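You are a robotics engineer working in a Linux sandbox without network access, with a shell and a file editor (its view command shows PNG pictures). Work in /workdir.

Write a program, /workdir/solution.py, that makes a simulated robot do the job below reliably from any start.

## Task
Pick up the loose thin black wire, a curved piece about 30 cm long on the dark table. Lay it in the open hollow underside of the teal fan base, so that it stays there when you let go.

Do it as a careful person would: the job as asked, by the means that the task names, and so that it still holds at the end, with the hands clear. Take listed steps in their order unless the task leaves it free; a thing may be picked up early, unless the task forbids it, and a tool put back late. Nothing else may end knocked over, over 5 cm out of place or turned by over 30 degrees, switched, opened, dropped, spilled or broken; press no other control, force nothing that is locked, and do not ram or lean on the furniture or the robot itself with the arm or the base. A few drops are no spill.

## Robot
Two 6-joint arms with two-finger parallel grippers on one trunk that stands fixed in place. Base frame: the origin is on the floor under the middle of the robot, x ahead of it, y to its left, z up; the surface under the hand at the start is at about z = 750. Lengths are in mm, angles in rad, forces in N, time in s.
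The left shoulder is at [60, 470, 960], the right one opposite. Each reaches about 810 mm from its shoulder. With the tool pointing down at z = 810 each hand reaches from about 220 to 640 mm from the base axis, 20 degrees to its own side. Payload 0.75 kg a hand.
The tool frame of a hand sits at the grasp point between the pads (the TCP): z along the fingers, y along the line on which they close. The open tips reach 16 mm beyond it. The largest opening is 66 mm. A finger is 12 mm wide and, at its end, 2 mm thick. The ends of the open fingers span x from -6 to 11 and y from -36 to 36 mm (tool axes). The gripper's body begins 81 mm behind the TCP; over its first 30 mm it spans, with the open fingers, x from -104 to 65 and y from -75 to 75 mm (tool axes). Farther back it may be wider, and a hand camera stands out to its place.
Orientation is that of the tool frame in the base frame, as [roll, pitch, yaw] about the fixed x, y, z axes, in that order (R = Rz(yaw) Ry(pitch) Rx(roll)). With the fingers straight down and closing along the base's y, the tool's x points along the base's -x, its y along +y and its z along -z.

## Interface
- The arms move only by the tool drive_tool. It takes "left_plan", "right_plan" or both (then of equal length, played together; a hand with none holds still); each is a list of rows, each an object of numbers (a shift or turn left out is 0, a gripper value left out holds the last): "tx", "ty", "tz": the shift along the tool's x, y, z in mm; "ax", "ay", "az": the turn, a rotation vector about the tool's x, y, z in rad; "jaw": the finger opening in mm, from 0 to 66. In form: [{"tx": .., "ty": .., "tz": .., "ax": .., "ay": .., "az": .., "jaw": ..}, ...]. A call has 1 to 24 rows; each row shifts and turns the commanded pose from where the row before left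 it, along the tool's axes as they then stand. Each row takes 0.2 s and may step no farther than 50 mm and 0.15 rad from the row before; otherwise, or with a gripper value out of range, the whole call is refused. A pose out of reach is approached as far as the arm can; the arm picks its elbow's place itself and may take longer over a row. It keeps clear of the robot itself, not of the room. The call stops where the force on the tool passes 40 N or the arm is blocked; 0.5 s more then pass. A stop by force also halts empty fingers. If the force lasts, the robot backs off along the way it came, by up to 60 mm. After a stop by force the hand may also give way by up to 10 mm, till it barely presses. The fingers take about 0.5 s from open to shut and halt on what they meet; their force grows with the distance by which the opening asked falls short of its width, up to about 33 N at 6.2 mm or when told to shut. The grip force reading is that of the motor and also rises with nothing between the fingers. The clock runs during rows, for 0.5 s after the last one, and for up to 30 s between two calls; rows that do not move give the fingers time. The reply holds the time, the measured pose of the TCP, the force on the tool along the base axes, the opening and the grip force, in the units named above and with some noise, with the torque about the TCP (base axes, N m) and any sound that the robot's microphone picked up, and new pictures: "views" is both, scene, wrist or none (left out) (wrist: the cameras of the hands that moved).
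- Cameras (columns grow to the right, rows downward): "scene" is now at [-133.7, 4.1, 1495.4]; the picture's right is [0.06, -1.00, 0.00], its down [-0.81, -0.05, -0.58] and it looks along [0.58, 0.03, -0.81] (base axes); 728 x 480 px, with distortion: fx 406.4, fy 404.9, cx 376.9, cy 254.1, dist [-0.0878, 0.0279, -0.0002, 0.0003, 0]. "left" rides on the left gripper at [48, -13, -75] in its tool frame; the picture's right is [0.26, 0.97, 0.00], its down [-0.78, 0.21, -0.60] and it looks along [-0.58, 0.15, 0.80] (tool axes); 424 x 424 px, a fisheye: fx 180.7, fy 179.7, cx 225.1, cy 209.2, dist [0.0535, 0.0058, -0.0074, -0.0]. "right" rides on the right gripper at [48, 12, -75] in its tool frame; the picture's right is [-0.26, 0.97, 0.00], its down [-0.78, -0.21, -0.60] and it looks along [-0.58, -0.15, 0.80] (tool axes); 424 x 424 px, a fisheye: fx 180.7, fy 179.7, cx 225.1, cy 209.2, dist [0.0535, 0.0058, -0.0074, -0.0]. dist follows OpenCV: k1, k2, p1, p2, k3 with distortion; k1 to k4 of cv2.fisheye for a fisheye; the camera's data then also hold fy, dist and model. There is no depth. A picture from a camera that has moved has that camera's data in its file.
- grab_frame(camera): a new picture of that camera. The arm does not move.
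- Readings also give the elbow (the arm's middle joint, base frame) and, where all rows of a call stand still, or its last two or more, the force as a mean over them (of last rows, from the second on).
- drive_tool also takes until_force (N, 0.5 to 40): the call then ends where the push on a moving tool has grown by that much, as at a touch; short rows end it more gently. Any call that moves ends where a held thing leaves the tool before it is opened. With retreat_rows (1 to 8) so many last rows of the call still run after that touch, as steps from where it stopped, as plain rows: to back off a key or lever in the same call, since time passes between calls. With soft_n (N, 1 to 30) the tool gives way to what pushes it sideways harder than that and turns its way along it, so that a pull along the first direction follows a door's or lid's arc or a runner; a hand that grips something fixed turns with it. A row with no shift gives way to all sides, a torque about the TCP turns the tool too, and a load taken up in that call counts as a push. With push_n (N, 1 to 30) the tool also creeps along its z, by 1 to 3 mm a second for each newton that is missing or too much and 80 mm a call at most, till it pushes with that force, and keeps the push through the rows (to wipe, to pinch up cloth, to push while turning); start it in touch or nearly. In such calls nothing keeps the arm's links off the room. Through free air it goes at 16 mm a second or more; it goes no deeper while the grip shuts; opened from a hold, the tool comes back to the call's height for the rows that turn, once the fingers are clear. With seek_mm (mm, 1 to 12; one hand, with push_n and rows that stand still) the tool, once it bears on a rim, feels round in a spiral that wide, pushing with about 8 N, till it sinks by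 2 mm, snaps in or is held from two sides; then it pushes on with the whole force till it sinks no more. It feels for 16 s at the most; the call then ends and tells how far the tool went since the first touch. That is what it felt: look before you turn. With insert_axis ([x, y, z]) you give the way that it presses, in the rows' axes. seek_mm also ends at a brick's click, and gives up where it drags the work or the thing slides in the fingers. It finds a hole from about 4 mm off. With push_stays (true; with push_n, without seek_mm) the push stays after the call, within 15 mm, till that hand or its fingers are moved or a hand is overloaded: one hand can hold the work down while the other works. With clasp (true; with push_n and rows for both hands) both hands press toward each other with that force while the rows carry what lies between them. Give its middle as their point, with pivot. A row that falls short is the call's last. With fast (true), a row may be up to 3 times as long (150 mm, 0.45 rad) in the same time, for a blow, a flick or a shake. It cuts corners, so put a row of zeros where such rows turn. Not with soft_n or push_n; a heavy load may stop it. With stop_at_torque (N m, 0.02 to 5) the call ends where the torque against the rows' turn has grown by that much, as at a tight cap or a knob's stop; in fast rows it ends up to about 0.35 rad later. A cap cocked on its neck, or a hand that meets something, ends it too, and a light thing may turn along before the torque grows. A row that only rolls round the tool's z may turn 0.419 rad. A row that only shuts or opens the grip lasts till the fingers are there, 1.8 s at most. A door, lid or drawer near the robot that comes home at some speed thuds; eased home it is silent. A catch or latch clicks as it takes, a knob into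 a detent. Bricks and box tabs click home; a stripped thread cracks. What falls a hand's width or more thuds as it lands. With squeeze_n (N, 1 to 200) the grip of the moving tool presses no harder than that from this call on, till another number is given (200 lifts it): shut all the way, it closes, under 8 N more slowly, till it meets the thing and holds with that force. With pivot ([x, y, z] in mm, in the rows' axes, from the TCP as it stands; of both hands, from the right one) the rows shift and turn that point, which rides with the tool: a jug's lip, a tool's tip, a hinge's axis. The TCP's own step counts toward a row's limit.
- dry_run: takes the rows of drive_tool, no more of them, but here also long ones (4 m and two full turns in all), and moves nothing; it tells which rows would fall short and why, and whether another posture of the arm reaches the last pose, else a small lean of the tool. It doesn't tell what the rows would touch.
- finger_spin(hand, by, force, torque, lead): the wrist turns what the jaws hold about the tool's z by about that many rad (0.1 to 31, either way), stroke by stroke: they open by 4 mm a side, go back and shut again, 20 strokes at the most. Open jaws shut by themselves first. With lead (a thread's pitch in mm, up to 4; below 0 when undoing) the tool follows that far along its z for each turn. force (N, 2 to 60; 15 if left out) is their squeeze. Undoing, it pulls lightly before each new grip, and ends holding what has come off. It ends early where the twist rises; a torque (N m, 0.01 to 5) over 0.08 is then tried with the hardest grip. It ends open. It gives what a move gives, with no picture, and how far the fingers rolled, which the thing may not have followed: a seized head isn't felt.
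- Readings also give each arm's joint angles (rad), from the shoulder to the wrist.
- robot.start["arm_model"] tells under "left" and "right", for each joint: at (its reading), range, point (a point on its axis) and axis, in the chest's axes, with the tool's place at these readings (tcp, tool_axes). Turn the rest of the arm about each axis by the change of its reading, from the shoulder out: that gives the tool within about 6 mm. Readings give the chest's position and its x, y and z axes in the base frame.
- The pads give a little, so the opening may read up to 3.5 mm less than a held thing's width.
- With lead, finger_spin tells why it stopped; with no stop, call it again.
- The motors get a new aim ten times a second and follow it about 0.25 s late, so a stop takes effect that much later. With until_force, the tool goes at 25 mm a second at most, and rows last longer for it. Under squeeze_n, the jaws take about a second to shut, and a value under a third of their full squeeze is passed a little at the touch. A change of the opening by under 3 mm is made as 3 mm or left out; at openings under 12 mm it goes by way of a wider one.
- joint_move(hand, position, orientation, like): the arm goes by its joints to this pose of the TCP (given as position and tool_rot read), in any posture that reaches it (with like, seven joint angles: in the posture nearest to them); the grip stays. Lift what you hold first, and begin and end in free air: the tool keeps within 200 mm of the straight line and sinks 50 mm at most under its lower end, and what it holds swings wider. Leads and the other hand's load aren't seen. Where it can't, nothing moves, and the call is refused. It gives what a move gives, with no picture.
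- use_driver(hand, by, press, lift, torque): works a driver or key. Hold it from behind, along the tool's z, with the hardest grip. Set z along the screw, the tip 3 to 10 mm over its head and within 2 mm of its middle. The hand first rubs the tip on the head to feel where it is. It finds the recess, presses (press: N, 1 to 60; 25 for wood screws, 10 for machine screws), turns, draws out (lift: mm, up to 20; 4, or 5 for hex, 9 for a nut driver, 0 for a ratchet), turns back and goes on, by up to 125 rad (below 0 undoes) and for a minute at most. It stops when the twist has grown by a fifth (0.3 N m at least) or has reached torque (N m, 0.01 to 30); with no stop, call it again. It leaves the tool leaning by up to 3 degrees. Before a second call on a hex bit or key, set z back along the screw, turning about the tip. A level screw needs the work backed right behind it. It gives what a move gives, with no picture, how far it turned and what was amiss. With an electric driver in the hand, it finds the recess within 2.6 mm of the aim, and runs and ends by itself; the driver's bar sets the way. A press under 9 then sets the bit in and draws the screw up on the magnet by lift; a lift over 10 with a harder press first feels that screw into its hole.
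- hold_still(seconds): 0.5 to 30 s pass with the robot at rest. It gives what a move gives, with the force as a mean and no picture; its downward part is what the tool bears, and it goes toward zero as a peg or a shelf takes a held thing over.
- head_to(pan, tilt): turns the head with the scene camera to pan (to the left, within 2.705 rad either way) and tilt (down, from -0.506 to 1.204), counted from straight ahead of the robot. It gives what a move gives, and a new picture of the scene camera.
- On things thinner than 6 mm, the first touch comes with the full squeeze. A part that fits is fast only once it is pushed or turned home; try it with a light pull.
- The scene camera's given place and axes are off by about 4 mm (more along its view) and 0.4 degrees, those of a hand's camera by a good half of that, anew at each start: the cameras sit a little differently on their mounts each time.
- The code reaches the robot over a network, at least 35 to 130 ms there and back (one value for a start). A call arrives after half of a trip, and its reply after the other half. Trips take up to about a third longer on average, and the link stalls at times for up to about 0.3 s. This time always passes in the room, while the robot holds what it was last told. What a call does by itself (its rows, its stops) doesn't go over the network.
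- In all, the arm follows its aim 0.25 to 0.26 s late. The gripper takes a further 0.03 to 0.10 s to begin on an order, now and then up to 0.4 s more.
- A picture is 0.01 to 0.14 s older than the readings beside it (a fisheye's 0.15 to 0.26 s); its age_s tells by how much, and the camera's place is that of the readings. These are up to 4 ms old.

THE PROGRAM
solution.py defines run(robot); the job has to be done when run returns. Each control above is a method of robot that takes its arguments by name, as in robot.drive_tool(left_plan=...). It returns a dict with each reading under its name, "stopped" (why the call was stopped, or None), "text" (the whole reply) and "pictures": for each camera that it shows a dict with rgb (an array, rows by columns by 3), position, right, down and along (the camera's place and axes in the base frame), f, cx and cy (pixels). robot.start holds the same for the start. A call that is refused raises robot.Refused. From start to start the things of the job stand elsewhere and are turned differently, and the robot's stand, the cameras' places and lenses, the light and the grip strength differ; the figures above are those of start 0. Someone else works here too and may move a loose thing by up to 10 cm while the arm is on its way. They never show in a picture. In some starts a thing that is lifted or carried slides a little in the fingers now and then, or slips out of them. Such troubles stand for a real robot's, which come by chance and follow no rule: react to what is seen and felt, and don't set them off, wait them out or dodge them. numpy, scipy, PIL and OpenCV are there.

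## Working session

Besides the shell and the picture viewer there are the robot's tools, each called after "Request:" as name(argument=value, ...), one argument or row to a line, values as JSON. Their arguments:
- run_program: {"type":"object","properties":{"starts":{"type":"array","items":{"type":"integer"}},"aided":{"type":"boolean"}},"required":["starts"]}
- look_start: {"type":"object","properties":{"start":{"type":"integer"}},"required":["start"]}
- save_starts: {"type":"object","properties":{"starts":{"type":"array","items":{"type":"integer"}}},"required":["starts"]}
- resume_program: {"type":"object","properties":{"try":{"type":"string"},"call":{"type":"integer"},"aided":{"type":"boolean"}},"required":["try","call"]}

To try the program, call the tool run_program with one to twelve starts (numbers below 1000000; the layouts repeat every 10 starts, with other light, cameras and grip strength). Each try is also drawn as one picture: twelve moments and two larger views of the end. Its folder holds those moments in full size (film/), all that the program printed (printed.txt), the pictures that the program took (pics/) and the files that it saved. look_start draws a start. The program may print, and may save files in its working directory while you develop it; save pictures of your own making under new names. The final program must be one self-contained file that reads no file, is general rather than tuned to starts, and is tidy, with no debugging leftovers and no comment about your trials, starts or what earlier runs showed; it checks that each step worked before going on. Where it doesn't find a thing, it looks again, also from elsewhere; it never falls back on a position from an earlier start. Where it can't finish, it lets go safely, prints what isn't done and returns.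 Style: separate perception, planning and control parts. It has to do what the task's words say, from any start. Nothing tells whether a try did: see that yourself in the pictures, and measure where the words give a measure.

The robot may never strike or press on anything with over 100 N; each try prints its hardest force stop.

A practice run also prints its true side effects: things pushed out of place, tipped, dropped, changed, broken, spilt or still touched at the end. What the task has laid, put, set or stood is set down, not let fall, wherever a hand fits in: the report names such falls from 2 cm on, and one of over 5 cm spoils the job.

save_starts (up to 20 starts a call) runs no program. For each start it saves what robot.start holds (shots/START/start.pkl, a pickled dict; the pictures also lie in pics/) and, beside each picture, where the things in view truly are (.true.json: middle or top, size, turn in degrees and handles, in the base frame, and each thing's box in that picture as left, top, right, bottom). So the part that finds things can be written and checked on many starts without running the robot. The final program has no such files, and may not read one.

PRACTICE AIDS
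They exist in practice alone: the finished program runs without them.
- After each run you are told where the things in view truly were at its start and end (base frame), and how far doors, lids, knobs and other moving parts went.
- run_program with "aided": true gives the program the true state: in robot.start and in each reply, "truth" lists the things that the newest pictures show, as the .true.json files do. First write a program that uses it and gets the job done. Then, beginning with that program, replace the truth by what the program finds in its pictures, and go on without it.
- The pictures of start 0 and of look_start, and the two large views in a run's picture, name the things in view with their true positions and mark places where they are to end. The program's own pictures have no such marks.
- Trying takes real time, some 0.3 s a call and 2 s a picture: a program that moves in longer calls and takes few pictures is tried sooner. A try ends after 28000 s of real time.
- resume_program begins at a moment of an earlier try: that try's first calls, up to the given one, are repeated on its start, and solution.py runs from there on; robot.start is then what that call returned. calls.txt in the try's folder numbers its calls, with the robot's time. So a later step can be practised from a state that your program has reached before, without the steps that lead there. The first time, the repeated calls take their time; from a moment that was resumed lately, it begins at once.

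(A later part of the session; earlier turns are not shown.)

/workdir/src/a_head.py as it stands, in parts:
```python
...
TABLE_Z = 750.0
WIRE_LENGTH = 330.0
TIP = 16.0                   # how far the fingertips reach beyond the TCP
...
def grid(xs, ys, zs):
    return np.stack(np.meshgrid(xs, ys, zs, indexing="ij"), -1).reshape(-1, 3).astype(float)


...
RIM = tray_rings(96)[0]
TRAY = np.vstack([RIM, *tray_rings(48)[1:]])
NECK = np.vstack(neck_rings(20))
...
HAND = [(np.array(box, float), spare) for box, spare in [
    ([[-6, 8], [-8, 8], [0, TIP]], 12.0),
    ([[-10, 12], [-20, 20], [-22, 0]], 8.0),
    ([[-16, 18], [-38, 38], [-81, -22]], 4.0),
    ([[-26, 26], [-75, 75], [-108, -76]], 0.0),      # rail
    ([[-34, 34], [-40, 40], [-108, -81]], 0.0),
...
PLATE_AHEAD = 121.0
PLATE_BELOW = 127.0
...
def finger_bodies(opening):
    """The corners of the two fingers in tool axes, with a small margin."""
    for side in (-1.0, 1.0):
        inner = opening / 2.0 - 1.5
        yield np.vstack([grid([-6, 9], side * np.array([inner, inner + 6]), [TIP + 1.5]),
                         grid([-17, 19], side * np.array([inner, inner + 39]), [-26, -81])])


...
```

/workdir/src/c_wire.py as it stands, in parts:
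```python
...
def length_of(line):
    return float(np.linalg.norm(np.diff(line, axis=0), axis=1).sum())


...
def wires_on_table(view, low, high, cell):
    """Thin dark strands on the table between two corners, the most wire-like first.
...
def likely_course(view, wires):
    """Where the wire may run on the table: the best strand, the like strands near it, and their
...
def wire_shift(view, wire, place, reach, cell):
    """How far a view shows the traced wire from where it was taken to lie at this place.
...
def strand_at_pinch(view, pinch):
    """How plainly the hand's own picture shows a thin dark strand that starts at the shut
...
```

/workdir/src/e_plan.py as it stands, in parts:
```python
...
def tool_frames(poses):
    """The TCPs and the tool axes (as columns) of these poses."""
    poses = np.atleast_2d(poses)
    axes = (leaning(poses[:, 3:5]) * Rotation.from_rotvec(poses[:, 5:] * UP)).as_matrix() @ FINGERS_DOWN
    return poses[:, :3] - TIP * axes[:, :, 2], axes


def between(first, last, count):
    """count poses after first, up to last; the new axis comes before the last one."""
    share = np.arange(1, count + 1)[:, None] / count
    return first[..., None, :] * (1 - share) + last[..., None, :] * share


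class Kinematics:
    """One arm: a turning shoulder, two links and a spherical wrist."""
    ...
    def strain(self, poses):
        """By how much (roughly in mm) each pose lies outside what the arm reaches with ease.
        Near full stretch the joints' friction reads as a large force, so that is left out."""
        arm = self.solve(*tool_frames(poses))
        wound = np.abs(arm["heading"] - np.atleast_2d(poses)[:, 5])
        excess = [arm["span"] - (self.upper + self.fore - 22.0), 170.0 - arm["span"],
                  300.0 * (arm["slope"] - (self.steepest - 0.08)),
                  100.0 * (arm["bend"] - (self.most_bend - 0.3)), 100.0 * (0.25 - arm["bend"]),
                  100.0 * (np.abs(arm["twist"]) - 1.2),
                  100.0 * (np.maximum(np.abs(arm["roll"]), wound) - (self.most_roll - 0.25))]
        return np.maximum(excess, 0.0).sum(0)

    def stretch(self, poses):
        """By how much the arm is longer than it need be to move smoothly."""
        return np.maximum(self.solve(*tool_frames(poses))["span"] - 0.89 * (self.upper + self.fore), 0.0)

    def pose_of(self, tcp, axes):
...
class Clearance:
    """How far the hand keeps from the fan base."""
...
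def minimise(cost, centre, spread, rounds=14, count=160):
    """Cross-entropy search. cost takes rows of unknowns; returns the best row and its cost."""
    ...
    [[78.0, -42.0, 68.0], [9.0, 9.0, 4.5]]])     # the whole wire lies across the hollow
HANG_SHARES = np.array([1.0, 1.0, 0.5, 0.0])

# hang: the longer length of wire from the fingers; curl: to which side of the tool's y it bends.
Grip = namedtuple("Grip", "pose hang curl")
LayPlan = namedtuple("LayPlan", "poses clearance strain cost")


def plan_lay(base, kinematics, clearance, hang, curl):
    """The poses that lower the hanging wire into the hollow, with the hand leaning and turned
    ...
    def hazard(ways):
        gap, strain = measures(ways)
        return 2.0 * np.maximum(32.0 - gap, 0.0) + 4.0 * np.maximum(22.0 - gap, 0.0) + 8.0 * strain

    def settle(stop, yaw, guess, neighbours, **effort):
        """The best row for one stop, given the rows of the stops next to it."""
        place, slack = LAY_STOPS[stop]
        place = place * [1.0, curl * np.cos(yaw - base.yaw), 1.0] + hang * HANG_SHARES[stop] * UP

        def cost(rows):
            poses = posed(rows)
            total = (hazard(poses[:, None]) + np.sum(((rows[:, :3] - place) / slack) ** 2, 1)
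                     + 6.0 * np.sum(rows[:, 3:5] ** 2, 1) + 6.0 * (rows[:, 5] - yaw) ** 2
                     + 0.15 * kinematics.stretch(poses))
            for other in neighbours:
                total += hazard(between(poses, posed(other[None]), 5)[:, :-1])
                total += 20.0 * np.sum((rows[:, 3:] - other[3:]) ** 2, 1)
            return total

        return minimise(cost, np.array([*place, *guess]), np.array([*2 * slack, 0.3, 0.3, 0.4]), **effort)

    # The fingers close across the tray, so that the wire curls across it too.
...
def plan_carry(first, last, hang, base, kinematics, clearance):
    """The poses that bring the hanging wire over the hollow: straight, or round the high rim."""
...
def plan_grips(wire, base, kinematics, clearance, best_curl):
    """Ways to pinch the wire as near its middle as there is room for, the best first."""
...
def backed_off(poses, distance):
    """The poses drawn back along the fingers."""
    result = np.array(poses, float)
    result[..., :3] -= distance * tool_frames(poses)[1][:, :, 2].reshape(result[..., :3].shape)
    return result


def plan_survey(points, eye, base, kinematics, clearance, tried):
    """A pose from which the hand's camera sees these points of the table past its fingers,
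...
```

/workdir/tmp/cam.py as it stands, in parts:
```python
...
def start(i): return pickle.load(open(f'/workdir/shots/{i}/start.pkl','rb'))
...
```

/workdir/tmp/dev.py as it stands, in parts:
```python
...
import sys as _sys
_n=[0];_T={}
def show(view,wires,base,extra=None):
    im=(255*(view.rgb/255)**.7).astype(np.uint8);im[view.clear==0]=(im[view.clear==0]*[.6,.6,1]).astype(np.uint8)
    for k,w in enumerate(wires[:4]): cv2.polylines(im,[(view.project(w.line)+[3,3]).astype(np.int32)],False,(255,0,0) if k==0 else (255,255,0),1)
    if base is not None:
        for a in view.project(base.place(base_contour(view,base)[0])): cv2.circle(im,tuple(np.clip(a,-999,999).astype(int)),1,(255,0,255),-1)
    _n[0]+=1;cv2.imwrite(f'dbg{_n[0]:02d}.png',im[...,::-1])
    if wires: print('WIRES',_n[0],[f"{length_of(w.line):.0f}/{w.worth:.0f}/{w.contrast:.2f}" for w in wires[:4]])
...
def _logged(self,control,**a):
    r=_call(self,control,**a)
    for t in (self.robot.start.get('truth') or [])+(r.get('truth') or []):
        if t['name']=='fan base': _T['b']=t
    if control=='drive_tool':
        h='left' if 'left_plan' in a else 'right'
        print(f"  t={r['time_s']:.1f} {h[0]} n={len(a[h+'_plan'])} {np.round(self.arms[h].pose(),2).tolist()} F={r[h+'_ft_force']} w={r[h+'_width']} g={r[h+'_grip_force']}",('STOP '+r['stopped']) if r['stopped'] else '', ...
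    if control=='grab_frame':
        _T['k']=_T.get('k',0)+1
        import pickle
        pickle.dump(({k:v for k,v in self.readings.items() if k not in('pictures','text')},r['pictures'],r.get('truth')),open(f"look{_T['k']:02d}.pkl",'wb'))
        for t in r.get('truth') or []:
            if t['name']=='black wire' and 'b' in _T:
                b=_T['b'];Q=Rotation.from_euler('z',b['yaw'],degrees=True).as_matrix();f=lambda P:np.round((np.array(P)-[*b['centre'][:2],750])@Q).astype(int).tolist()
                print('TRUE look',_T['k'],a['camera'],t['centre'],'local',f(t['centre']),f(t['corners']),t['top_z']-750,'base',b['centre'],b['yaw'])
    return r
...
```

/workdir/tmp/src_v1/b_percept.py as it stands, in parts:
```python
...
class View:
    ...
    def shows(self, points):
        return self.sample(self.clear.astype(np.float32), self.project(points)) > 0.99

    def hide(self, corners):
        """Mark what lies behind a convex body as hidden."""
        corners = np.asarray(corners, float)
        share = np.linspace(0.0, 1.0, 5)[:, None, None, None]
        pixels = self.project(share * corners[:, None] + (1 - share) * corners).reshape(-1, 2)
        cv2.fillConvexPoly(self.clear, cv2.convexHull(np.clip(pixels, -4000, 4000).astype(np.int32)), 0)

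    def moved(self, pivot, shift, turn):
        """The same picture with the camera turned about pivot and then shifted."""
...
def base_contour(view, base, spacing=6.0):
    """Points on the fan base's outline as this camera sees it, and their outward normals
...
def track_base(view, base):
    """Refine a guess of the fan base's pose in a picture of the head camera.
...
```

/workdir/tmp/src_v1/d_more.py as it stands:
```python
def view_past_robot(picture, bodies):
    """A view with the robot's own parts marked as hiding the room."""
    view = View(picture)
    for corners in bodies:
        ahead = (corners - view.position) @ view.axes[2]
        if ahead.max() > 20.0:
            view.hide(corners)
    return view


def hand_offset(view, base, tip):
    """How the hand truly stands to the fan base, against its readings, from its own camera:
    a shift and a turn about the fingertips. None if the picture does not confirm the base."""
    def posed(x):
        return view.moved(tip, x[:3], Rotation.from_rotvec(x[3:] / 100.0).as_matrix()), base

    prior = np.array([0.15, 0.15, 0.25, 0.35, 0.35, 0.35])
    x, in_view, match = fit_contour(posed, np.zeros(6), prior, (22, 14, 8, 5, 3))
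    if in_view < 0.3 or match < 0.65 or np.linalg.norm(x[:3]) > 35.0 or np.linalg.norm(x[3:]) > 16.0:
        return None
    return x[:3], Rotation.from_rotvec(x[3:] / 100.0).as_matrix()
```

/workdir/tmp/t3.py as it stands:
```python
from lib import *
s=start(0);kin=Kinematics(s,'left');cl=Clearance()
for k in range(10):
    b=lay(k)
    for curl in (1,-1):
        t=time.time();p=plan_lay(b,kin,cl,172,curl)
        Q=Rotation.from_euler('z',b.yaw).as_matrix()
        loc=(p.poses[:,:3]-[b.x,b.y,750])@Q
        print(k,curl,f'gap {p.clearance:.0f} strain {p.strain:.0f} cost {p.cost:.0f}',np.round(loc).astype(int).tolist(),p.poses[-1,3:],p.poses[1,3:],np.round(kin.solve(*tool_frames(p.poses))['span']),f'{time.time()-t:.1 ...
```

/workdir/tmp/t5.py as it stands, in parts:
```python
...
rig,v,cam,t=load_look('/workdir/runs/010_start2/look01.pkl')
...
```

```bash
cd /workdir && python3 - <<'E'
s=open('src/e_plan.py').read()
s=s.replace('(self.upper + self.fore - 22.0)','(self.upper + self.fore - 32.0)')
s=s.replace('''        return 2.0 * np.maximum(32.0 - gap, 0.0) + 4.0 * np.maximum(22.0 - gap, 0.0) + 8.0 * strain
''','''        return np.maximum([32.0, 22.0, 18.0] - gap[:, None], 0.0) @ [2.0, 4.0, 30.0] + 10.0 * strain
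''')
s=s.replace('''                     + 0.15 * kinematics.stretch(poses))
''','''                     + 0.3 * kinematics.stretch(poses)
                     + 20.0 * np.maximum(np.abs(rows[:, :2]) - OVER_HOLLOW, 0.0).sum(1))
''')
s=s.replace('''HANG_SHARES = np.array([1.0, 1.0, 0.5, 0.0])
''','''HANG_SHARES = np.array([1.0, 1.0, 0.5, 0.0])
OVER_HOLLOW = np.array([120.0, 52.0])            # the farthest that a stop may give way
''')
s=s.replace('''        return minimise(cost, np.array([*place, *guess]), np.array([*2 * slack, 0.3, 0.3, 0.4]), **effort)
''','''        start = np.array([*(place + slack * [1.5, 0.0, 2.5]), *guess])
        return minimise(cost, start, np.array([*2 * slack, 0.3, 0.3, 0.4]), **effort)
''')
open('src/e_plan.py','w').write(s)
E
cat > src/f_control.py <<'E'
# ======================================================================================
# Control
# ======================================================================================

class Setback(Exception):
    """A step has failed. The job can be taken up again from the start."""


class NotDone(Exception):
    """The job cannot go on."""


class Rig:
    """The robot with its newest readings, and its cameras."""

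    def __init__(self, robot):
        self.robot = robot
        self.readings = dict(robot.start)
        self.arms = {hand: Arm(self, hand) for hand in ("left", "right")}

    def call(self, control, **arguments):
        reply = getattr(self.robot, control)(**arguments)
        self.readings.update(reply)
        return reply

    def look(self, camera):
        """A new view, with the robot's own parts masked."""
        picture = self.call("grab_frame", camera=camera)["pictures"][camera]
        bodies = []
        for hand, arm in self.arms.items():
            bodies += arm.finger_corners() + (arm.own_corners() if hand == camera else arm.link_corners())
        shoulder = self.arms["left"].kinematics.shoulder
        bodies += [grid([-300, shoulder[0] + PLATE_AHEAD], [y, y + 100], [shoulder[2] - PLATE_BELOW])
                   for y in range(-700, 700, 100)]
        return view_past(picture, bodies)

    def face(self, place):
        """Turn the head toward a place on the table."""
        x, y, z = np.array([*place[:2], TABLE_Z]) - self.robot.start["pictures"]["scene"]["position"]
        self.call("head_to", pan=float(np.arctan2(y, x)),
                  tilt=float(np.clip(np.arctan2(-z, np.hypot(x, y)), 0.3, 1.15)))


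class Arm:
    """Moves one hand through poses."""

    def __init__(self, rig, hand):
        self.rig, self.hand = rig, hand
        self.kinematics = Kinematics(rig.readings, hand)
        tcp, axes = self.frame()
        own_view = view_past(rig.readings["pictures"][hand], self.finger_corners() + self.own_corners())
        self.eye = own_view.moved(tcp, -tcp, axes.T)

    def reading(self, name):
        return np.array(self.rig.readings[f"{self.hand}_{name}"], float)

    def frame(self):
        return self.reading("position"), Rotation.from_euler("xyz", self.reading("tool_rot")).as_matrix()

    def pose(self):
        return self.kinematics.pose_of(*self.frame())

    def is_shut(self):
        return self.reading("width") < 8.0

    def finger_corners(self):
        tcp, axes = self.frame()
        return [tcp + corners @ axes.T for corners in finger_bodies(float(self.reading("width")))]

    def own_corners(self):
        """What of the hand, apart from the fingers, shows in its own camera."""
        tcp, axes = self.frame()
        return [tcp + grid([-110, 20], [y, y + 50], [-110, -62]) @ axes.T for y in (-75, -25, 25)]

    def link_corners(self):
        """The hand and the arm's links as other cameras see them."""
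        tcp, axes = self.frame()
        cube = grid([-48, 48], [-48, 48], [-48, 48])
        shoulder, elbow = self.kinematics.shoulder, self.reading("elbow")
        wrist = tcp - self.kinematics.hand * axes[:, 2]
        return ([tcp + grid(*(box + [-8, 8])) @ axes.T for box, _ in HAND[3:]]
                + [np.vstack([cube + elbow, cube + wrist]), np.vstack([cube + elbow, cube + shoulder]),
                   shoulder + grid([-110, 110], [-110, 110], [-PLATE_BELOW, 30])])

    def drive(self, rows, **options):
        """Returns why the call was stopped, or None."""
        return self.rig.call("drive_tool", **{f"{self.hand}_plan": rows}, **options)["stopped"]

    def rows_through(self, poses):
        tcps, axes = tool_frames(np.vstack([self.pose(), poses]))
        rows = []
        for k in range(len(poses)):
            shift = (tcps[k + 1] - tcps[k]) @ axes[k]
            spin = Rotation.from_matrix(axes[k].T @ axes[k + 1]).as_rotvec()
            rows.append(dict(zip(("tx", "ty", "tz", "ax", "ay", "az"), map(float, [*shift, *spin]))))
        return rows

    def can_pass(self, goals):
        """Whether the arm can go through these poses, clear of the robot's own body."""
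        poses = between(np.vstack([self.pose(), goals[:-1]]), np.array(goals), 6).reshape(-1, 6)
        return "fall short" not in self.rig.robot.dry_run(**{f"{self.hand}_plan": self.rows_through(poses)})["text"]

    def move(self, goal, step=30.0, turn=0.11, within=25.0, jaw=None, stops=0):
        """Go straight to a pose. The soft joints fall short of a command, so the rest of the way
        is sent again. More than the given number of stops, or staying far off, is a setback."""
        for _ in range(5 + stops):
            here = self.pose()
            count = 1 + int(max(np.linalg.norm(goal[:3] - here[:3]) / step, np.linalg.norm(goal[3:] - here[3:]) / turn))
            rows = self.rows_through(between(here, goal, count)[:24])
            if jaw is not None:
                rows[0]["jaw"], jaw = float(jaw), None
            stopped = self.drive(rows)
            if stopped:
                stops -= 1
                if stops < 0:
                    raise Setback(f"the {self.hand} arm was stopped ({stopped})")
            off = self.pose() - goal
            if np.linalg.norm(off[:3]) < within and np.linalg.norm(off[3:]) < 0.04 + within / 200.0:
                return
        if np.linalg.norm(off[:3]) > within + 20.0:
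            raise Setback(f"the {self.hand} hand did not reach its goal")

    def at_height(self, height, pose=None):
        pose = np.array(self.pose() if pose is None else pose)
        pose[2] = TABLE_Z + height
        return pose

    def travel(self, goal, jaw=None):
        """Take the empty hand to a pose by way of a height that clears everything on the table."""
        height = max(TRAVEL_HEIGHT, goal[2] - TABLE_Z)
        if self.pose()[2] < TABLE_Z + TRAVEL_HEIGHT - 25.0:
            self.move(self.at_height(TRAVEL_HEIGHT), within=40.0, stops=2)
        self.move(self.at_height(height, goal), step=38.0, turn=0.13, within=40.0, jaw=jaw, stops=1)
        if goal[2] < TABLE_Z + height:
            self.move(goal)

    def park(self):
        """Take the hand out of the head camera's view of the table."""
        shoulder = self.kinematics.shoulder
        rest = np.array([shoulder[0] + 300.0, 1.05 * shoulder[1], TABLE_Z + 310.0, 0.0, 0.0, 0.0])
        if np.linalg.norm(self.pose()[:3] - rest[:3]) > 70.0:
            self.travel(rest)

    def set_jaw(self, opening):
        for _ in range(3):
            self.drive([{"jaw": float(opening)}] + [{}] * 3)
            if self.reading("width") > opening - 5.0:
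                return
        raise NotDone("the fingers do not open")

    def pinch_on_table(self):
        """Feel down to the table and shut the fingers while they rest on it."""
        for _ in range(4):
            before = self.pose()[2]
            touched = self.drive([{"tz": 3.0}] * 8, until_force=4.0)
            height = self.pose()[2]
            if touched and (height < TABLE_Z + 3.0 or before - height < 2.0):
                break
        else:
            raise Setback("the fingertips did not meet the table")
        self.drive([{"jaw": 0.0}] * 5, push_n=3.0)
        if not self.is_shut():
            self.drive([{"jaw": 0.0}] * 4)
        if not self.is_shut():
            self.set_jaw(GRIP_OPENING)
            raise Setback("the fingers met something thicker than the wire")

    def shows_wire(self, view):
        tcp, axes = self.frame()
        return strand_at_pinch(view, tcp + axes @ [6.0, 0.0, TIP]) > 0.085


E
cat > src/g_job.py <<'E'
TRAVEL_HEIGHT = 260.0
GRIP_OPENING = 34.0
ATTEMPTS = 5
TABLE_PLACES = [(430.0, 100.0), (430.0, -250.0), (430.0, 420.0), (620.0, 0.0)]      # where the head looks
NEAR_PLACES = [(300.0, 200.0), (300.0, -50.0), (320.0, 420.0), (500.0, 330.0), (480.0, -80.0)]   # and a hand


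class Job:
    """Finds, picks up and lays in the wire, and checks each of these steps."""

    def __init__(self, robot):
        self.rig = Rig(robot)
        self.clearance = Clearance()
        self.arm = self.base = self.best_curl = None
        self.grip = None            # how the wire was pinched, while the fingers may hold it
        self.way_out = []           # the poses by which the hand came into a narrow place

    def do(self):
        trouble = None
        for _ in range(ATTEMPTS):
            try:
                self.find_base()
                self.choose_arm()
                self.pick_up(self.find_wire())
                self.lay_in()
                return
            except Setback as setback:
                trouble = setback
                print("SETBACK", setback)
                self.let_go()
        raise NotDone(trouble)

    # ---- Looking ---------------------------------------------------------------------

    def find_base(self):
        for arm in self.rig.arms.values():
            arm.park()
        for place in TABLE_PLACES:
            self.rig.face(place)
            self.base = find_base(self.rig.look("scene"))
            if self.base is not None:
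                return
        raise NotDone("the fan base is not to be seen")

    def base_has_moved(self, view):
        """Whether a picture of the head camera speaks against the fan base's known pose."""
        if view.shows(self.base.place(base_contour(view, self.base)[0])).mean() < 0.5:
            return False
        seen, match = track_base(view, self.base)
        return match < 0.6 or np.abs(seen.place(RIM) - self.base.place(RIM)).max() > 15.0

    def choose_arm(self):
        """Take the arm on the fan base's side, or the other one if that cannot reach into it."""
        for arm in sorted(self.rig.arms.values(), key=lambda arm: -self.base.y * arm.kinematics.shoulder[1]):
            plans = {curl: plan_lay(self.base, arm.kinematics, self.clearance, WIRE_LENGTH / 2.0, curl)
                     for curl in (1.0, -1.0)}
            self.best_curl = min(plans, key=lambda curl: plans[curl].cost)
            if plans[self.best_curl].is_safe():
                self.arm = arm
                return
        raise NotDone("no hand can reach into the fan base's hollow")

    def strands_in(self, camera, low, high, cell):
        view = self.rig.look(camera)
        for part in (TRAY, NECK):
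            view.hide(self.base.place(part))
        wires = wires_on_table(view, low, high, cell)
        show(view, wires, self.base)
        return view, wires

    def find_wire(self):
        """Find the wire with the head camera, or else with the hand's, and trace it from near by."""
        for place in TABLE_PLACES:
            if place != TABLE_PLACES[0] or True:
                self.rig.face(place)
            course = likely_course(*self.strands_in("scene", (170.0, -700.0), (760.0, 700.0), 1.8))
            wire = None if course is None else self.trace(course)
            if wire is not None:
                return wire
            self.arm.park()
        for x, y in NEAR_PLACES:
            wire = self.trace(grid(x + np.linspace(-70, 70, 5), y + np.linspace(-100, 100, 5), [TABLE_Z]))
            if wire is not None:
                return wire
        raise NotDone("the wire is not to be seen on the table")

    def trace(self, course):
        """Follow up a likely course with the hand's camera, till the whole wire is seen."""
        best, tried = None, []
        while course is not None and len(tried) < 4:
            tried.append(plan_survey(course, self.arm.eye, self.base, self.arm.kinematics, self.clearance, tried))
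            self.arm.travel(tried[-1], jaw=66.0)
            middle = course.mean(0)
            view, wires = self.strands_in(self.arm.hand, middle - 280.0, middle + 280.0, 1.2)
            course = likely_course(view, wires)
            if course is not None and (best is None or length_of(wires[0].line) > length_of(best.line)):
                best = wires[0]
                if length_of(best.line) > 0.9 * WIRE_LENGTH:
                    break
        return best if best is not None and best.worth > 110.0 and best.contrast > 0.09 else None

    # ---- Picking up ------------------------------------------------------------------

    def choose_grip(self, wire):
        grips = plan_grips(wire, self.base, self.arm.kinematics, self.clearance, self.best_curl)
        for grip in grips[:60:3]:
            deeper = grip.pose - [4.0, 0.0, 6.0, 0.0, 0.0, 0.0]
            if self.arm.can_pass([self.arm.at_height(TRAVEL_HEIGHT, grip.pose), backed_off(deeper, 110.0), deeper]):
                return grip
        raise NotDone("the hand finds no room to grip the wire")

    def pick_up(self, wire):
        arm = self.arm
        grip = self.choose_grip(wire)
        print("GRIP", np.round(grip.pose, 2), grip[1:], self.best_curl)
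        above = backed_off(grip.pose, 150.0)
        arm.travel(above, jaw=GRIP_OPENING)
        if self.base_has_moved(self.rig.look("scene")):
            raise Setback("the fan base has been moved")
        self.way_out = [above]
        pose = grip.pose.copy()
        for distance, cell in ((60.0, 0.9), (20.0, 0.7)):
            arm.move(backed_off(pose, distance), step=15.0, within=6.0)
            shift = wire_shift(self.rig.look(arm.hand), wire, pose[:3], 85.0, cell)
            print("SHIFT", shift)
            if shift is None:
                raise Setback("the wire has been moved")
            wire = wire._replace(line=wire.line + shift)
            pose[:3] += shift
        arm.move(backed_off(pose, 12.0), step=8.0, within=5.0)
        self.grip = grip._replace(pose=pose)
        arm.pinch_on_table()
        arm.move(backed_off(pose, 70.0), step=10.0)
        self.way_out = []
        arm.move(arm.at_height(grip.hang + 140.0), step=25.0)
        view = self.rig.look("scene")
        if wire_shift(view, wire, wire.line.mean(0), 200.0, 1.8) is not None:
            self.grip = None
            raise Setback("the fingers missed the wire")
        if self.base_has_moved(view):
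            self.base = find_base(view)
            if self.base is None:
                raise Setback("the fan base has been moved")

    # ---- Laying in -------------------------------------------------------------------

    def lay_in(self):
        arm, kinematics = self.arm, self.arm.kinematics
        plan = plan_lay(self.base, kinematics, self.clearance, self.grip.hang, self.grip.curl)
        print("PLAN", np.round(self.base, 2), np.round(plan[1:], 1))
        if not plan.is_safe():
            raise Setback("the hand cannot reach into the hollow")
        for pose in plan_carry(arm.pose(), plan.poses[0], self.grip.hang, self.base, kinematics, self.clearance):
            arm.move(pose, step=22.0, turn=0.09, stops=1)
        arm.move(self.sighted(plan.poses[1:2])[0], step=12.0, turn=0.05, within=10.0)
        way = self.sighted(np.vstack([plan.poses[:2], *between(plan.poses[1:-1], plan.poses[2:], 3)]))
        self.way_out = way[:2]
        for pose in way[2:]:
            arm.move(pose, step=6.0, turn=0.03, within=9.0)
            self.way_out.append(pose)
        self.rig.look(arm.hand)
        arm.set_jaw(16.0)
        self.grip = None
        self.rig.look(arm.hand)
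        self.way_out.pop()
        del self.way_out[0]
        self.withdraw()
        arm.set_jaw(66.0)
        self.rig.look(arm.hand)
        arm.move(way[0], stops=2)
        arm.park()
        self.rig.look("scene")

    def sighted(self, poses):
        """Check from the hand that it holds the wire over the fan base, and correct these poses
        for how it truly stands there."""
        view = self.rig.look(self.arm.hand)
        tip = self.arm.pose()[:3]
        offset = hand_offset(view, self.base, tip)
        print("OFFSET", offset and (np.round(offset[0], 1), np.round(Rotation.from_matrix(offset[1]).as_rotvec(degrees=True), 1)), self.arm.shows_wire(view))
        show(view.moved(tip, *offset) if offset else view, [], self.base)
        if not self.arm.shows_wire(view):
            raise Setback("the wire is not in the fingers")
        if offset is None:
            raise Setback("the fan base is not where it was seen")
        shift, turn = offset
        all_axes = turn.T @ tool_frames(poses)[1]
        return [self.arm.kinematics.pose_of(pose[:3] - shift - TIP * axes[:, 2], axes)
                for pose, axes in zip(poses, all_axes)]

    # ---- Getting clear ---------------------------------------------------------------

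    def withdraw(self):
        """Leave a narrow place by the way in."""
        while self.way_out:
            self.arm.move(self.way_out[-1], step=8.0, turn=0.04, within=12.0, stops=3)
            self.way_out.pop()

    def let_go(self):
        """Get clear, and put back on the table what the fingers may still hold."""
        arm = self.arm
        self.withdraw()
        if self.grip is not None:
            grip, self.grip = self.grip, None
            above = arm.at_height(grip.hang + 150.0, grip.pose)
            arm.move(arm.at_height(grip.hang + 150.0), stops=2)
            arm.move(above, step=22.0, stops=2)
            arm.move(backed_off(grip.pose, 18.0), step=12.0, within=8.0, stops=1)
            arm.set_jaw(GRIP_OPENING)


def run(robot):
    job = Job(robot)
    try:
        job.do()
    except (NotDone, Setback, robot.Refused) as reason:
        print(f"Not done: the wire does not lie in the fan base, because {reason}.")

E
sed -i 's/def view_past_robot(picture, bodies):/def view_past(picture, bodies):/' src/d_more.py
python3 - <<'E'
s=open('/workdir/src/e_plan.py').read()
s=s.replace('''LayPlan = namedtuple("LayPlan", "poses clearance strain cost")
''','''

class LayPlan(namedtuple("LayPlan", "poses clearance strain cost")):
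    def is_safe(self):
        return self.clearance >= 15.0 and self.strain <= 10.0
''')
open('/workdir/src/e_plan.py','w').write(s)
s=open('/workdir/tmp/dev.py').read()
s=s.replace("_n=[0];_T={}","_n=[0];_T={};_print=print;_log=open('log.txt','w',buffering=1)\ndef print(*a):\n    _print(*a,file=_log)\n    if str(a[0]).startswith(('Not done','SETBACK')): _print(*a)")
s=s.replace("'base',b['centre'],b['yaw'])","'base',b['centre'],b['yaw'])")
open('/workdir/tmp/dev.py','w').write(s)
E
sh tmp/build.sh; cd tmp; export OMP_NUM_THREADS=1 OPENBLAS_NUM_THREADS=1; python3 t3.py | cut -c1-170 | grep -E '^(0|4|6|9|8)'; python3 t_wire.py | tr '|' '\n' | grep -v '^ *[0-9]* \*' ; python3 t5.py | cut -c100-
```

```text
0 1 gap 18 strain 0 cost 192 [[54, 0, 322], [55, 0, 227], [107, -17, 164], [112, -25, 93]] [-0.54  0.44 -0.43] [-0.45  0.64 -0.49] [539. 539. 574. 573.] 2.1s
0 -1 gap 17 strain 0 cost 190 [[54, 0, 322], [55, 0, 227], [109, 23, 160], [113, 27, 90]] [-0.58  0.15 -0.15] [-0.57  0.4  -0.17] [539. 539. 573. 573.] 2.2s
4 1 gap 20 strain 0 cost 162 [[54, 0, 322], [55, 0, 227], [96, -20, 163], [107, -31, 87]] [-0.43  0.47 -0.54] [-0.37  0.64 -0.96] [539. 539. 574. 574.] 2.0s
4 -1 gap 18 strain 0 cost 155 [[54, 0, 322], [55, 0, 227], [100, 24, 165], [111, 33, 82]] [-0.52  0.12 -0.2 ] [-0.53  0.36 -0.22] [539. 539. 574. 574.] 1.9s
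6 1 gap 23 strain 0 cost 45 [[55, 0, 322], [55, 0, 227], [70, -29, 156], [93, -40, 73]] [-0.18  0.4  -0.57] [-0.12  0.55 -0.28] [539. 538. 554. 556.] 1.9s
6 -1 gap 23 strain 0 cost 43 [[54, 0, 322], [55, 0, 227], [66, 33, 157], [98, 33, 71]] [-0.25 -0.01 -0.09] [-0.28  0.31 -0.23] [539. 539. 556. 563.] 2.0s
8 1 gap 31 strain 0 cost 8 [[55, -1, 322], [55, 0, 227], [62, -30, 155], [84, -33, 71]] [ 0.04  0.06 -1.54] [-0.24  0.08 -1.49] [539. 539. 531. 537.] 2.1s
8 -1 gap 30 strain 0 cost 8 [[54, 0, 322], [55, 0, 227], [64, 29, 155], [83, 40, 73]] [-0.27  0.07 -1.54] [-0.35  0.05 -1.57] [539. 525. 539. 539.] 2.1s
9 1 gap 23 strain 0 cost 43 [[54, 0, 322], [55, 0, 227], [68, -26, 158], [93, -40, 74]] [-0.24  0.37 -0.4 ] [-0.2   0.56 -0.1 ] [539. 533. 545. 556.] 2.0s
9 -1 gap 23 strain 0 cost 42 [[54, 1, 322], [55, 0, 227], [66, 30, 158], [98, 34, 71]] [-0.25 -0.05  0.1 ] [-0.31  0.28 -0.05] [539. 539. 552. 561.] 2.0s
 0.3028005959999991
.15', '74/74/0.14', '71/25/0.08']
.15', '122/108/0.15', '100/98/0.09']
.11', '48/48/0.06', '25/25/0.05']
.09', '79/60/0.09', '149/20/0.17']
.14', '60/60/0.15', '68/27/0.07']
.14', '72/68/0.15', '46/30/0.10']
.15', '72/72/0.11', '69/52/0.06']
.10', '63/63/0.06', '81/15/0.12']
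.10', '57/57/0.10', '102/15/0.12']
.15', '63/63/0.15', '43/43/0.08']
```

Request:
run_program(
  starts=[10,11,12,14,16,17,18,19],
  aided=true,
)

```text
start 10: the program ran to its end; ended at 72 s after 50 calls; force stops 0; side effects: none; picture: runs/012_start10/film.png
truly, at the start (base frame, mm): black wire middle [250.0, 233.0, 751.0]; fan base middle [562.0, 151.0, 785.0], turned -7.0 degrees; yellow screwdriver middle [574.0, -418.0, 758.0], turned -51.0 degrees; capacitor middle [619.0, -442.0, 761.0], turned -14.0 degrees; pliers middle [321.0, 642.0, 758.0], turned 0.0 degrees; insulating tape middle [490.0, 610.0, 759.0], turned -90.0 degrees; guard nut middle [703.0, -525.0, 757.0], turned -90.0 degrees; white motor lead middle [700.0, -334.0, 762.0]; yellow motor lead middle [698.0, -333.0, 758.0]; blue motor lead middle [700.0, -339.0, 754.0]; bottom plate middle [721.0, -642.0, 798.0], turned -83.0 degrees; rear guard middle [704.0, -687.0, 815.0], turned -90.0 degrees
truly, at the end (base frame, mm): black wire middle [662.0, 170.0, 774.0]; fan base middle [562.0, 151.0, 785.0], turned -7.0 degrees; yellow screwdriver middle [574.0, -418.0, 758.0], turned -51.0 degrees; pliers middle [321.0, 642.0, 758.0], turned 0.0 degrees; capacitor middle [619.0, -442.0, 761.0], turned -14.0 degrees; insulating tape middle [490.0, 610.0, 759.0], turned -90.0 degrees; capacitor lead middle [679.0, -454.0, 755.0]; capacitor lead middle [678.0, -436.0, 755.0]; guard nut middle [703.0, -525.0, 757.0], turned -90.0 degrees; white motor lead middle [700.0, -334.0, 762.0]; yellow motor lead middle [698.0, -333.0, 758.0]; paint brush middle [560.0, 705.0, 757.0], turned 7.0 degrees; blue motor lead middle [700.0, -339.0, 754.0]; bottom plate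 middle [721.0, -642.0, 798.0], turned -83.0 degrees; rear guard middle [704.0, -687.0, 815.0], turned -90.0 degrees
truly, parts that move: low key slides from 0 (shut) to 6 (open) mm: -0 at the start, -0 to -0 on the way, -0 at the end; medium key slides from 0 (shut) to 6 (open) mm: -0 at the start, -0 to -0 on the way, -0 at the end; off key slides from 0 (shut) to 6 (open) mm: -0 at the start, -0 to -0 on the way, -0 at the end; high key slides from 0 (shut) to 6 (open) mm: -0 at the start, -0 to -0 on the way, -0 at the end

start 11: the program ran to its end; ended at 87 s after 52 calls; force stops 0; side effects: none; picture: runs/012_start11/film.png
truly, at the start (base frame, mm): black wire middle [300.0, 183.0, 751.0]; fan base middle [535.0, 103.0, 785.0], turned 172.0 degrees; speed switch middle [449.0, 119.0, 789.0], turned 172.0 degrees
truly, at the end (base frame, mm): black wire middle [432.0, 77.0, 782.0]; fan base middle [535.0, 103.0, 785.0], turned 172.0 degrees; pliers middle [371.0, 592.0, 758.0], turned 0.0 degrees; insulating tape middle [540.0, 560.0, 759.0], turned -90.0 degrees; yellow screwdriver middle [624.0, -468.0, 758.0], turned -51.0 degrees; paint brush middle [610.0, 655.0, 757.0], turned 7.0 degrees; capacitor middle [669.0, -492.0, 761.0], turned -14.0 degrees
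truly, parts that move: off key slides from 0 (shut) to 6 (open) mm: -0 at the start, -0 to -0 on the way, -0 at the end; low key slides from 0 (shut) to 6 (open) mm: -0 at the start, -0 to -0 on the way, -0 at the end; medium key slides from 0 (shut) to 6 (open) mm: -0 at the start, -0 to -0 on the way, -0 at the end; high key slides from 0 (shut) to 6 (open) mm: -0 at the start, -0 to -0 on the way, -0 at the end

start 12: the program ran to its end; ended at 85 s after 53 calls; force stops 0; side effects: none; picture: runs/012_start12/film.png
truly, at the start (base frame, mm): black wire middle [300.0, 233.0, 751.0]; fan base middle [474.0, 188.0, 785.0], turned -176.0 degrees; speed switch middle [387.0, 186.0, 789.0], turned -176.0 degrees; yellow screwdriver middle [624.0, -418.0, 758.0], turned -51.0 degrees; capacitor middle [669.0, -442.0, 761.0], turned -14.0 degrees; pliers middle [371.0, 642.0, 758.0], turned 0.0 degrees; capacitor lead middle [728.0, -436.0, 755.0]
truly, at the end (base frame, mm): black wire middle [379.0, 154.0, 778.0]; fan base middle [474.0, 188.0, 785.0], turned -176.0 degrees; yellow screwdriver middle [624.0, -418.0, 758.0], turned -51.0 degrees; pliers middle [371.0, 642.0, 758.0], turned 0.0 degrees; insulating tape middle [540.0, 610.0, 759.0], turned -90.0 degrees; capacitor middle [669.0, -442.0, 761.0], turned -14.0 degrees; speed switch middle [387.0, 186.0, 789.0], turned -176.0 degrees; switch screw middle [706.0, -374.0, 752.0], turned -91.0 degrees
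truly, parts that move: off key slides from 0 (shut) to 6 (open) mm: -0 at the start, -0 to -0 on the way, -0 at the end; low key slides from 0 (shut) to 6 (open) mm: -0 at the start, -0 to -0 on the way, -0 at the end; medium key slides from 0 (shut) to 6 (open) mm: -0 at the start, -0 to -0 on the way, -0 at the end; high key slides from 0 (shut) to 6 (open) mm: -0 at the start, -0 to -0 on the way, -0 at the end

start 14: the program ran to its end; ended at 110 s after 76 calls; force stops 0; side effects: none; picture: runs/012_start14/film.png
truly, at the start (base frame, mm): black wire middle [250.0, 233.0, 751.0]; fan base middle [544.0, 145.0, 785.0], turned -11.0 degrees; pliers middle [321.0, 642.0, 758.0], turned 0.0 degrees; insulating tape middle [490.0, 610.0, 759.0], turned -90.0 degrees; front cover middle [628.0, -94.0, 765.0], turned -74.0 degrees
truly, at the end (base frame, mm): black wire middle [664.0, 160.0, 774.0]; fan base middle [544.0, 145.0, 785.0], turned -11.0 degrees; pliers middle [321.0, 642.0, 758.0], turned 0.0 degrees; insulating tape middle [490.0, 610.0, 759.0], turned -90.0 degrees; yellow screwdriver middle [574.0, -418.0, 758.0], turned -51.0 degrees; capacitor middle [619.0, -442.0, 761.0], turned -14.0 degrees; paint brush middle [560.0, 705.0, 757.0], turned 7.0 degrees
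truly, parts that move: off key slides from 0 (shut) to 6 (open) mm: -0 at the start, -0 to -0 on the way, -0 at the end; low key slides from 0 (shut) to 6 (open) mm: -0 at the start, -0 to -0 on the way, -0 at the end; medium key slides from 0 (shut) to 6 (open) mm: -0 at the start, -0 to -0 on the way, -0 at the end; high key slides from 0 (shut) to 6 (open) mm: -0 at the start, -0 to -0 on the way, -0 at the end
SETBACK the fingers missed the wire

start 16: the program ran to its end; ended at 80 s after 51 calls; force stops 0; side effects: none; picture: runs/012_start16/film.png
truly, at the start (base frame, mm): black wire middle [250.0, 183.0, 751.0]; fan base middle [476.0, 138.0, 785.0], turned -7.0 degrees
truly, at the end (base frame, mm): black wire middle [556.0, 159.0, 787.0]; fan base middle [476.0, 138.0, 785.0], turned -7.0 degrees; pliers middle [321.0, 592.0, 758.0], turned 0.0 degrees; insulating tape middle [490.0, 560.0, 759.0], turned -90.0 degrees; yellow screwdriver middle [574.0, -468.0, 758.0], turned -51.0 degrees; capacitor middle [619.0, -492.0, 761.0], turned -14.0 degrees; paint brush middle [560.0, 655.0, 757.0], turned 7.0 degrees
truly, parts that move: low key slides from 0 (shut) to 6 (open) mm: -0 at the start, -0 to -0 on the way, -0 at the end; off key slides from 0 (shut) to 6 (open) mm: -0 at the start, -0 to -0 on the way, -0 at the end; medium key slides from 0 (shut) to 6 (open) mm: -0 at the start, -0 to -0 on the way, -0 at the end; high key slides from 0 (shut) to 6 (open) mm: -0 at the start, -0 to -0 on the way, -0 at the end

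start 17: the program ran to its end; ended at 89 s after 59 calls; force stops 0; side effects: none; picture: runs/012_start17/film.png
truly, at the start (base frame, mm): black wire middle [250.0, 183.0, 751.0]; fan base middle [428.0, 46.0, 785.0], turned 83.0 degrees; speed switch middle [442.0, 132.0, 789.0], turned 83.0 degrees
truly, at the end (base frame, mm): black wire middle [452.0, 130.0, 782.0]; fan base middle [428.0, 46.0, 785.0], turned 83.0 degrees; pliers middle [321.0, 592.0, 758.0], turned 0.0 degrees; insulating tape middle [490.0, 560.0, 759.0], turned -90.0 degrees; yellow screwdriver middle [574.0, -468.0, 758.0], turned -51.0 degrees; capacitor middle [619.0, -492.0, 761.0], turned -14.0 degrees; paint brush middle [560.0, 655.0, 757.0], turned 7.0 degrees
truly, parts that move: high key slides from 0 (shut) to 6 (open) mm: -0 at the start, -0 to -0 on the way, -0 at the end; medium key slides from 0 (shut) to 6 (open) mm: -0 at the start, -0 to -0 on the way, -0 at the end; low key slides from 0 (shut) to 6 (open) mm: -0 at the start, -0 to -0 on the way, -0 at the end; off key slides from 0 (shut) to 6 (open) mm: -0 at the start, -0 to -0 on the way, -0 at the end

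start 18: the program ran to its end; ended at 77 s after 51 calls; force stops 0; side effects: none; picture: runs/012_start18/film.png
truly, at the start (base frame, mm): black wire middle [250.0, 283.0, 751.0]; fan base middle [473.0, 180.0, 785.0], turned -89.0 degrees; yellow screwdriver middle [574.0, -368.0, 758.0], turned -51.0 degrees; capacitor middle [619.0, -392.0, 761.0], turned -14.0 degrees; guard nut middle [703.0, -475.0, 757.0], turned -90.0 degrees; rear guard middle [704.0, -637.0, 815.0], turned -90.0 degrees; bottom plate middle [721.0, -592.0, 798.0], turned -83.0 degrees; front guard middle [704.0, -637.0, 786.0], turned -90.0 degrees
truly, at the end (base frame, mm): black wire middle [497.0, 146.0, 788.0]; fan base middle [473.0, 180.0, 785.0], turned -89.0 degrees; yellow screwdriver middle [574.0, -368.0, 758.0], turned -51.0 degrees; capacitor middle [619.0, -392.0, 761.0], turned -14.0 degrees; pliers middle [321.0, 692.0, 758.0], turned 0.0 degrees; insulating tape middle [490.0, 660.0, 759.0], turned -90.0 degrees; guard nut middle [703.0, -475.0, 757.0], turned -90.0 degrees; rear guard middle [704.0, -637.0, 815.0], turned -90.0 degrees; bottom plate middle [721.0, -592.0, 798.0], turned -83.0 degrees; front guard middle [704.0, -637.0, 786.0], turned -90.0 degrees
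truly, parts that move: low key slides from 0 (shut) to 6 (open) mm: -0 at the start, -0 to -0 on the way, -0 at the end; medium key slides from 0 (shut) to 6 (open) mm: -0 at the start, -0 to -0 on the way, -0 at the end; off key slides from 0 (shut) to 6 (open) mm: -0 at the start, -0 to -0 on the way, -0 at the end; high key slides from 0 (shut) to 6 (open) mm: -0 at the start, -0 to -0 on the way, -0 at the end; crank wheel turns from 0 (shut) to 360 (open) degrees: 0 at the start, 0 to 0 on the way, 0 at the end

start 19: the program ran to its end; ended at 71 s after 49 calls; force stops 0; side effects: none; picture: runs/012_start19/film.png
truly, at the start (base frame, mm): black wire middle [250.0, 283.0, 751.0]; fan base middle [516.0, 193.0, 785.0], turned 3.0 degrees; yellow screwdriver middle [574.0, -368.0, 758.0], turned -51.0 degrees; capacitor middle [619.0, -392.0, 761.0], turned -14.0 degrees; guard nut middle [703.0, -475.0, 757.0], turned -90.0 degrees; rear guard middle [704.0, -637.0, 815.0], turned -90.0 degrees; pliers middle [321.0, 692.0, 758.0], turned 0.0 degrees; bottom plate middle [721.0, -592.0, 798.0], turned -83.0 degrees; insulating tape middle [490.0, 660.0, 759.0], turned -90.0 degrees; front guard middle [704.0, -637.0, 786.0], turned -90.0 degrees
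truly, at the end (base frame, mm): black wire middle [458.0, 325.0, 754.0]; fan base middle [516.0, 193.0, 785.0], turned 3.0 degrees; yellow screwdriver middle [574.0, -368.0, 758.0], turned -51.0 degrees; capacitor middle [619.0, -392.0, 761.0], turned -14.0 degrees; pliers middle [321.0, 692.0, 758.0], turned 0.0 degrees; insulating tape middle [490.0, 660.0, 759.0], turned -90.0 degrees; capacitor lead middle [679.0, -404.0, 755.0]; capacitor lead middle [678.0, -386.0, 755.0]; guard nut middle [703.0, -475.0, 757.0], turned -90.0 degrees; rear guard middle [704.0, -637.0, 815.0], turned -90.0 degrees; bottom plate middle [721.0, -592.0, 798.0], turned -83.0 degrees; front guard middle [704.0, -637.0, 786.0], turned -90.0 degrees; white motor lead middle [700.0, -284.0, 762.0]
truly, parts that move: high key slides from 0 (shut) to 6 (open) mm: -0 at the start, -0 to -0 on the way, -0 at the end; off key slides from 0 (shut) to 6 (open) mm: -0 at the start, -0 to -0 on the way, -0 at the end; low key slides from 0 (shut) to 6 (open) mm: -0 at the start, -0 to -0 on the way, -0 at the end; medium key slides from 0 (shut) to 6 (open) mm: -0 at the start, -0 to -0 on the way, -0 at the end
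```

```bash
cd /workdir; ls; ls runs | tail -20; wc -l src/*.py tmp/dev.py; ls runs/012_start19 runs/012_start19/pics
```

```text
__pycache__
pics
runs
shots
solution.py
src
start0
tmp
008_start3
009_start0
009_start3
010_start1
010_start2
010_start4
010_start5
010_start6
010_start7
010_start8
010_start9
011_start4
012_start10
012_start11
012_start12
012_start14
012_start16
012_start17
012_start18
012_start19
  114 src/a_head.py
  203 src/b_percept.py
  208 src/c_wire.py
   23 src/d_more.py
  292 src/e_plan.py
  172 src/f_control.py
  218 src/g_job.py
   33 tmp/dev.py
 1263 total
runs/012_start19:
calls.txt
dbg01.png
dbg02.png
dbg03.png
dbg04.png
film
film.png
log.txt
look01.pkl
look02.pkl
look03.pkl
look04.pkl
look05.pkl
look06.pkl
look07.pkl
look08.pkl
look09.pkl
look10.pkl
look11.pkl
look12.pkl
look13.pkl
pics
printed.txt
solution.py

runs/012_start19/pics:
000_left.json
000_left.png
000_right.json
000_right.png
000_scene.json
000_scene.png
001_scene.json
001_scene.png
002_scene.json
002_scene.png
003_scene.json
003_scene.png
004_scene.json
004_scene.png
007_left.json
007_left.png
014_scene.json
014_scene.png
016_left.json
016_left.png
018_left.json
018_left.png
026_scene.json
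026_scene.png
030_left.json
030_left.png
032_left.json
032_left.png
041_left.json
041_left.png
044_left.json
044_left.png
055_left.json
055_left.png
058_scene.json
058_scene.png
```

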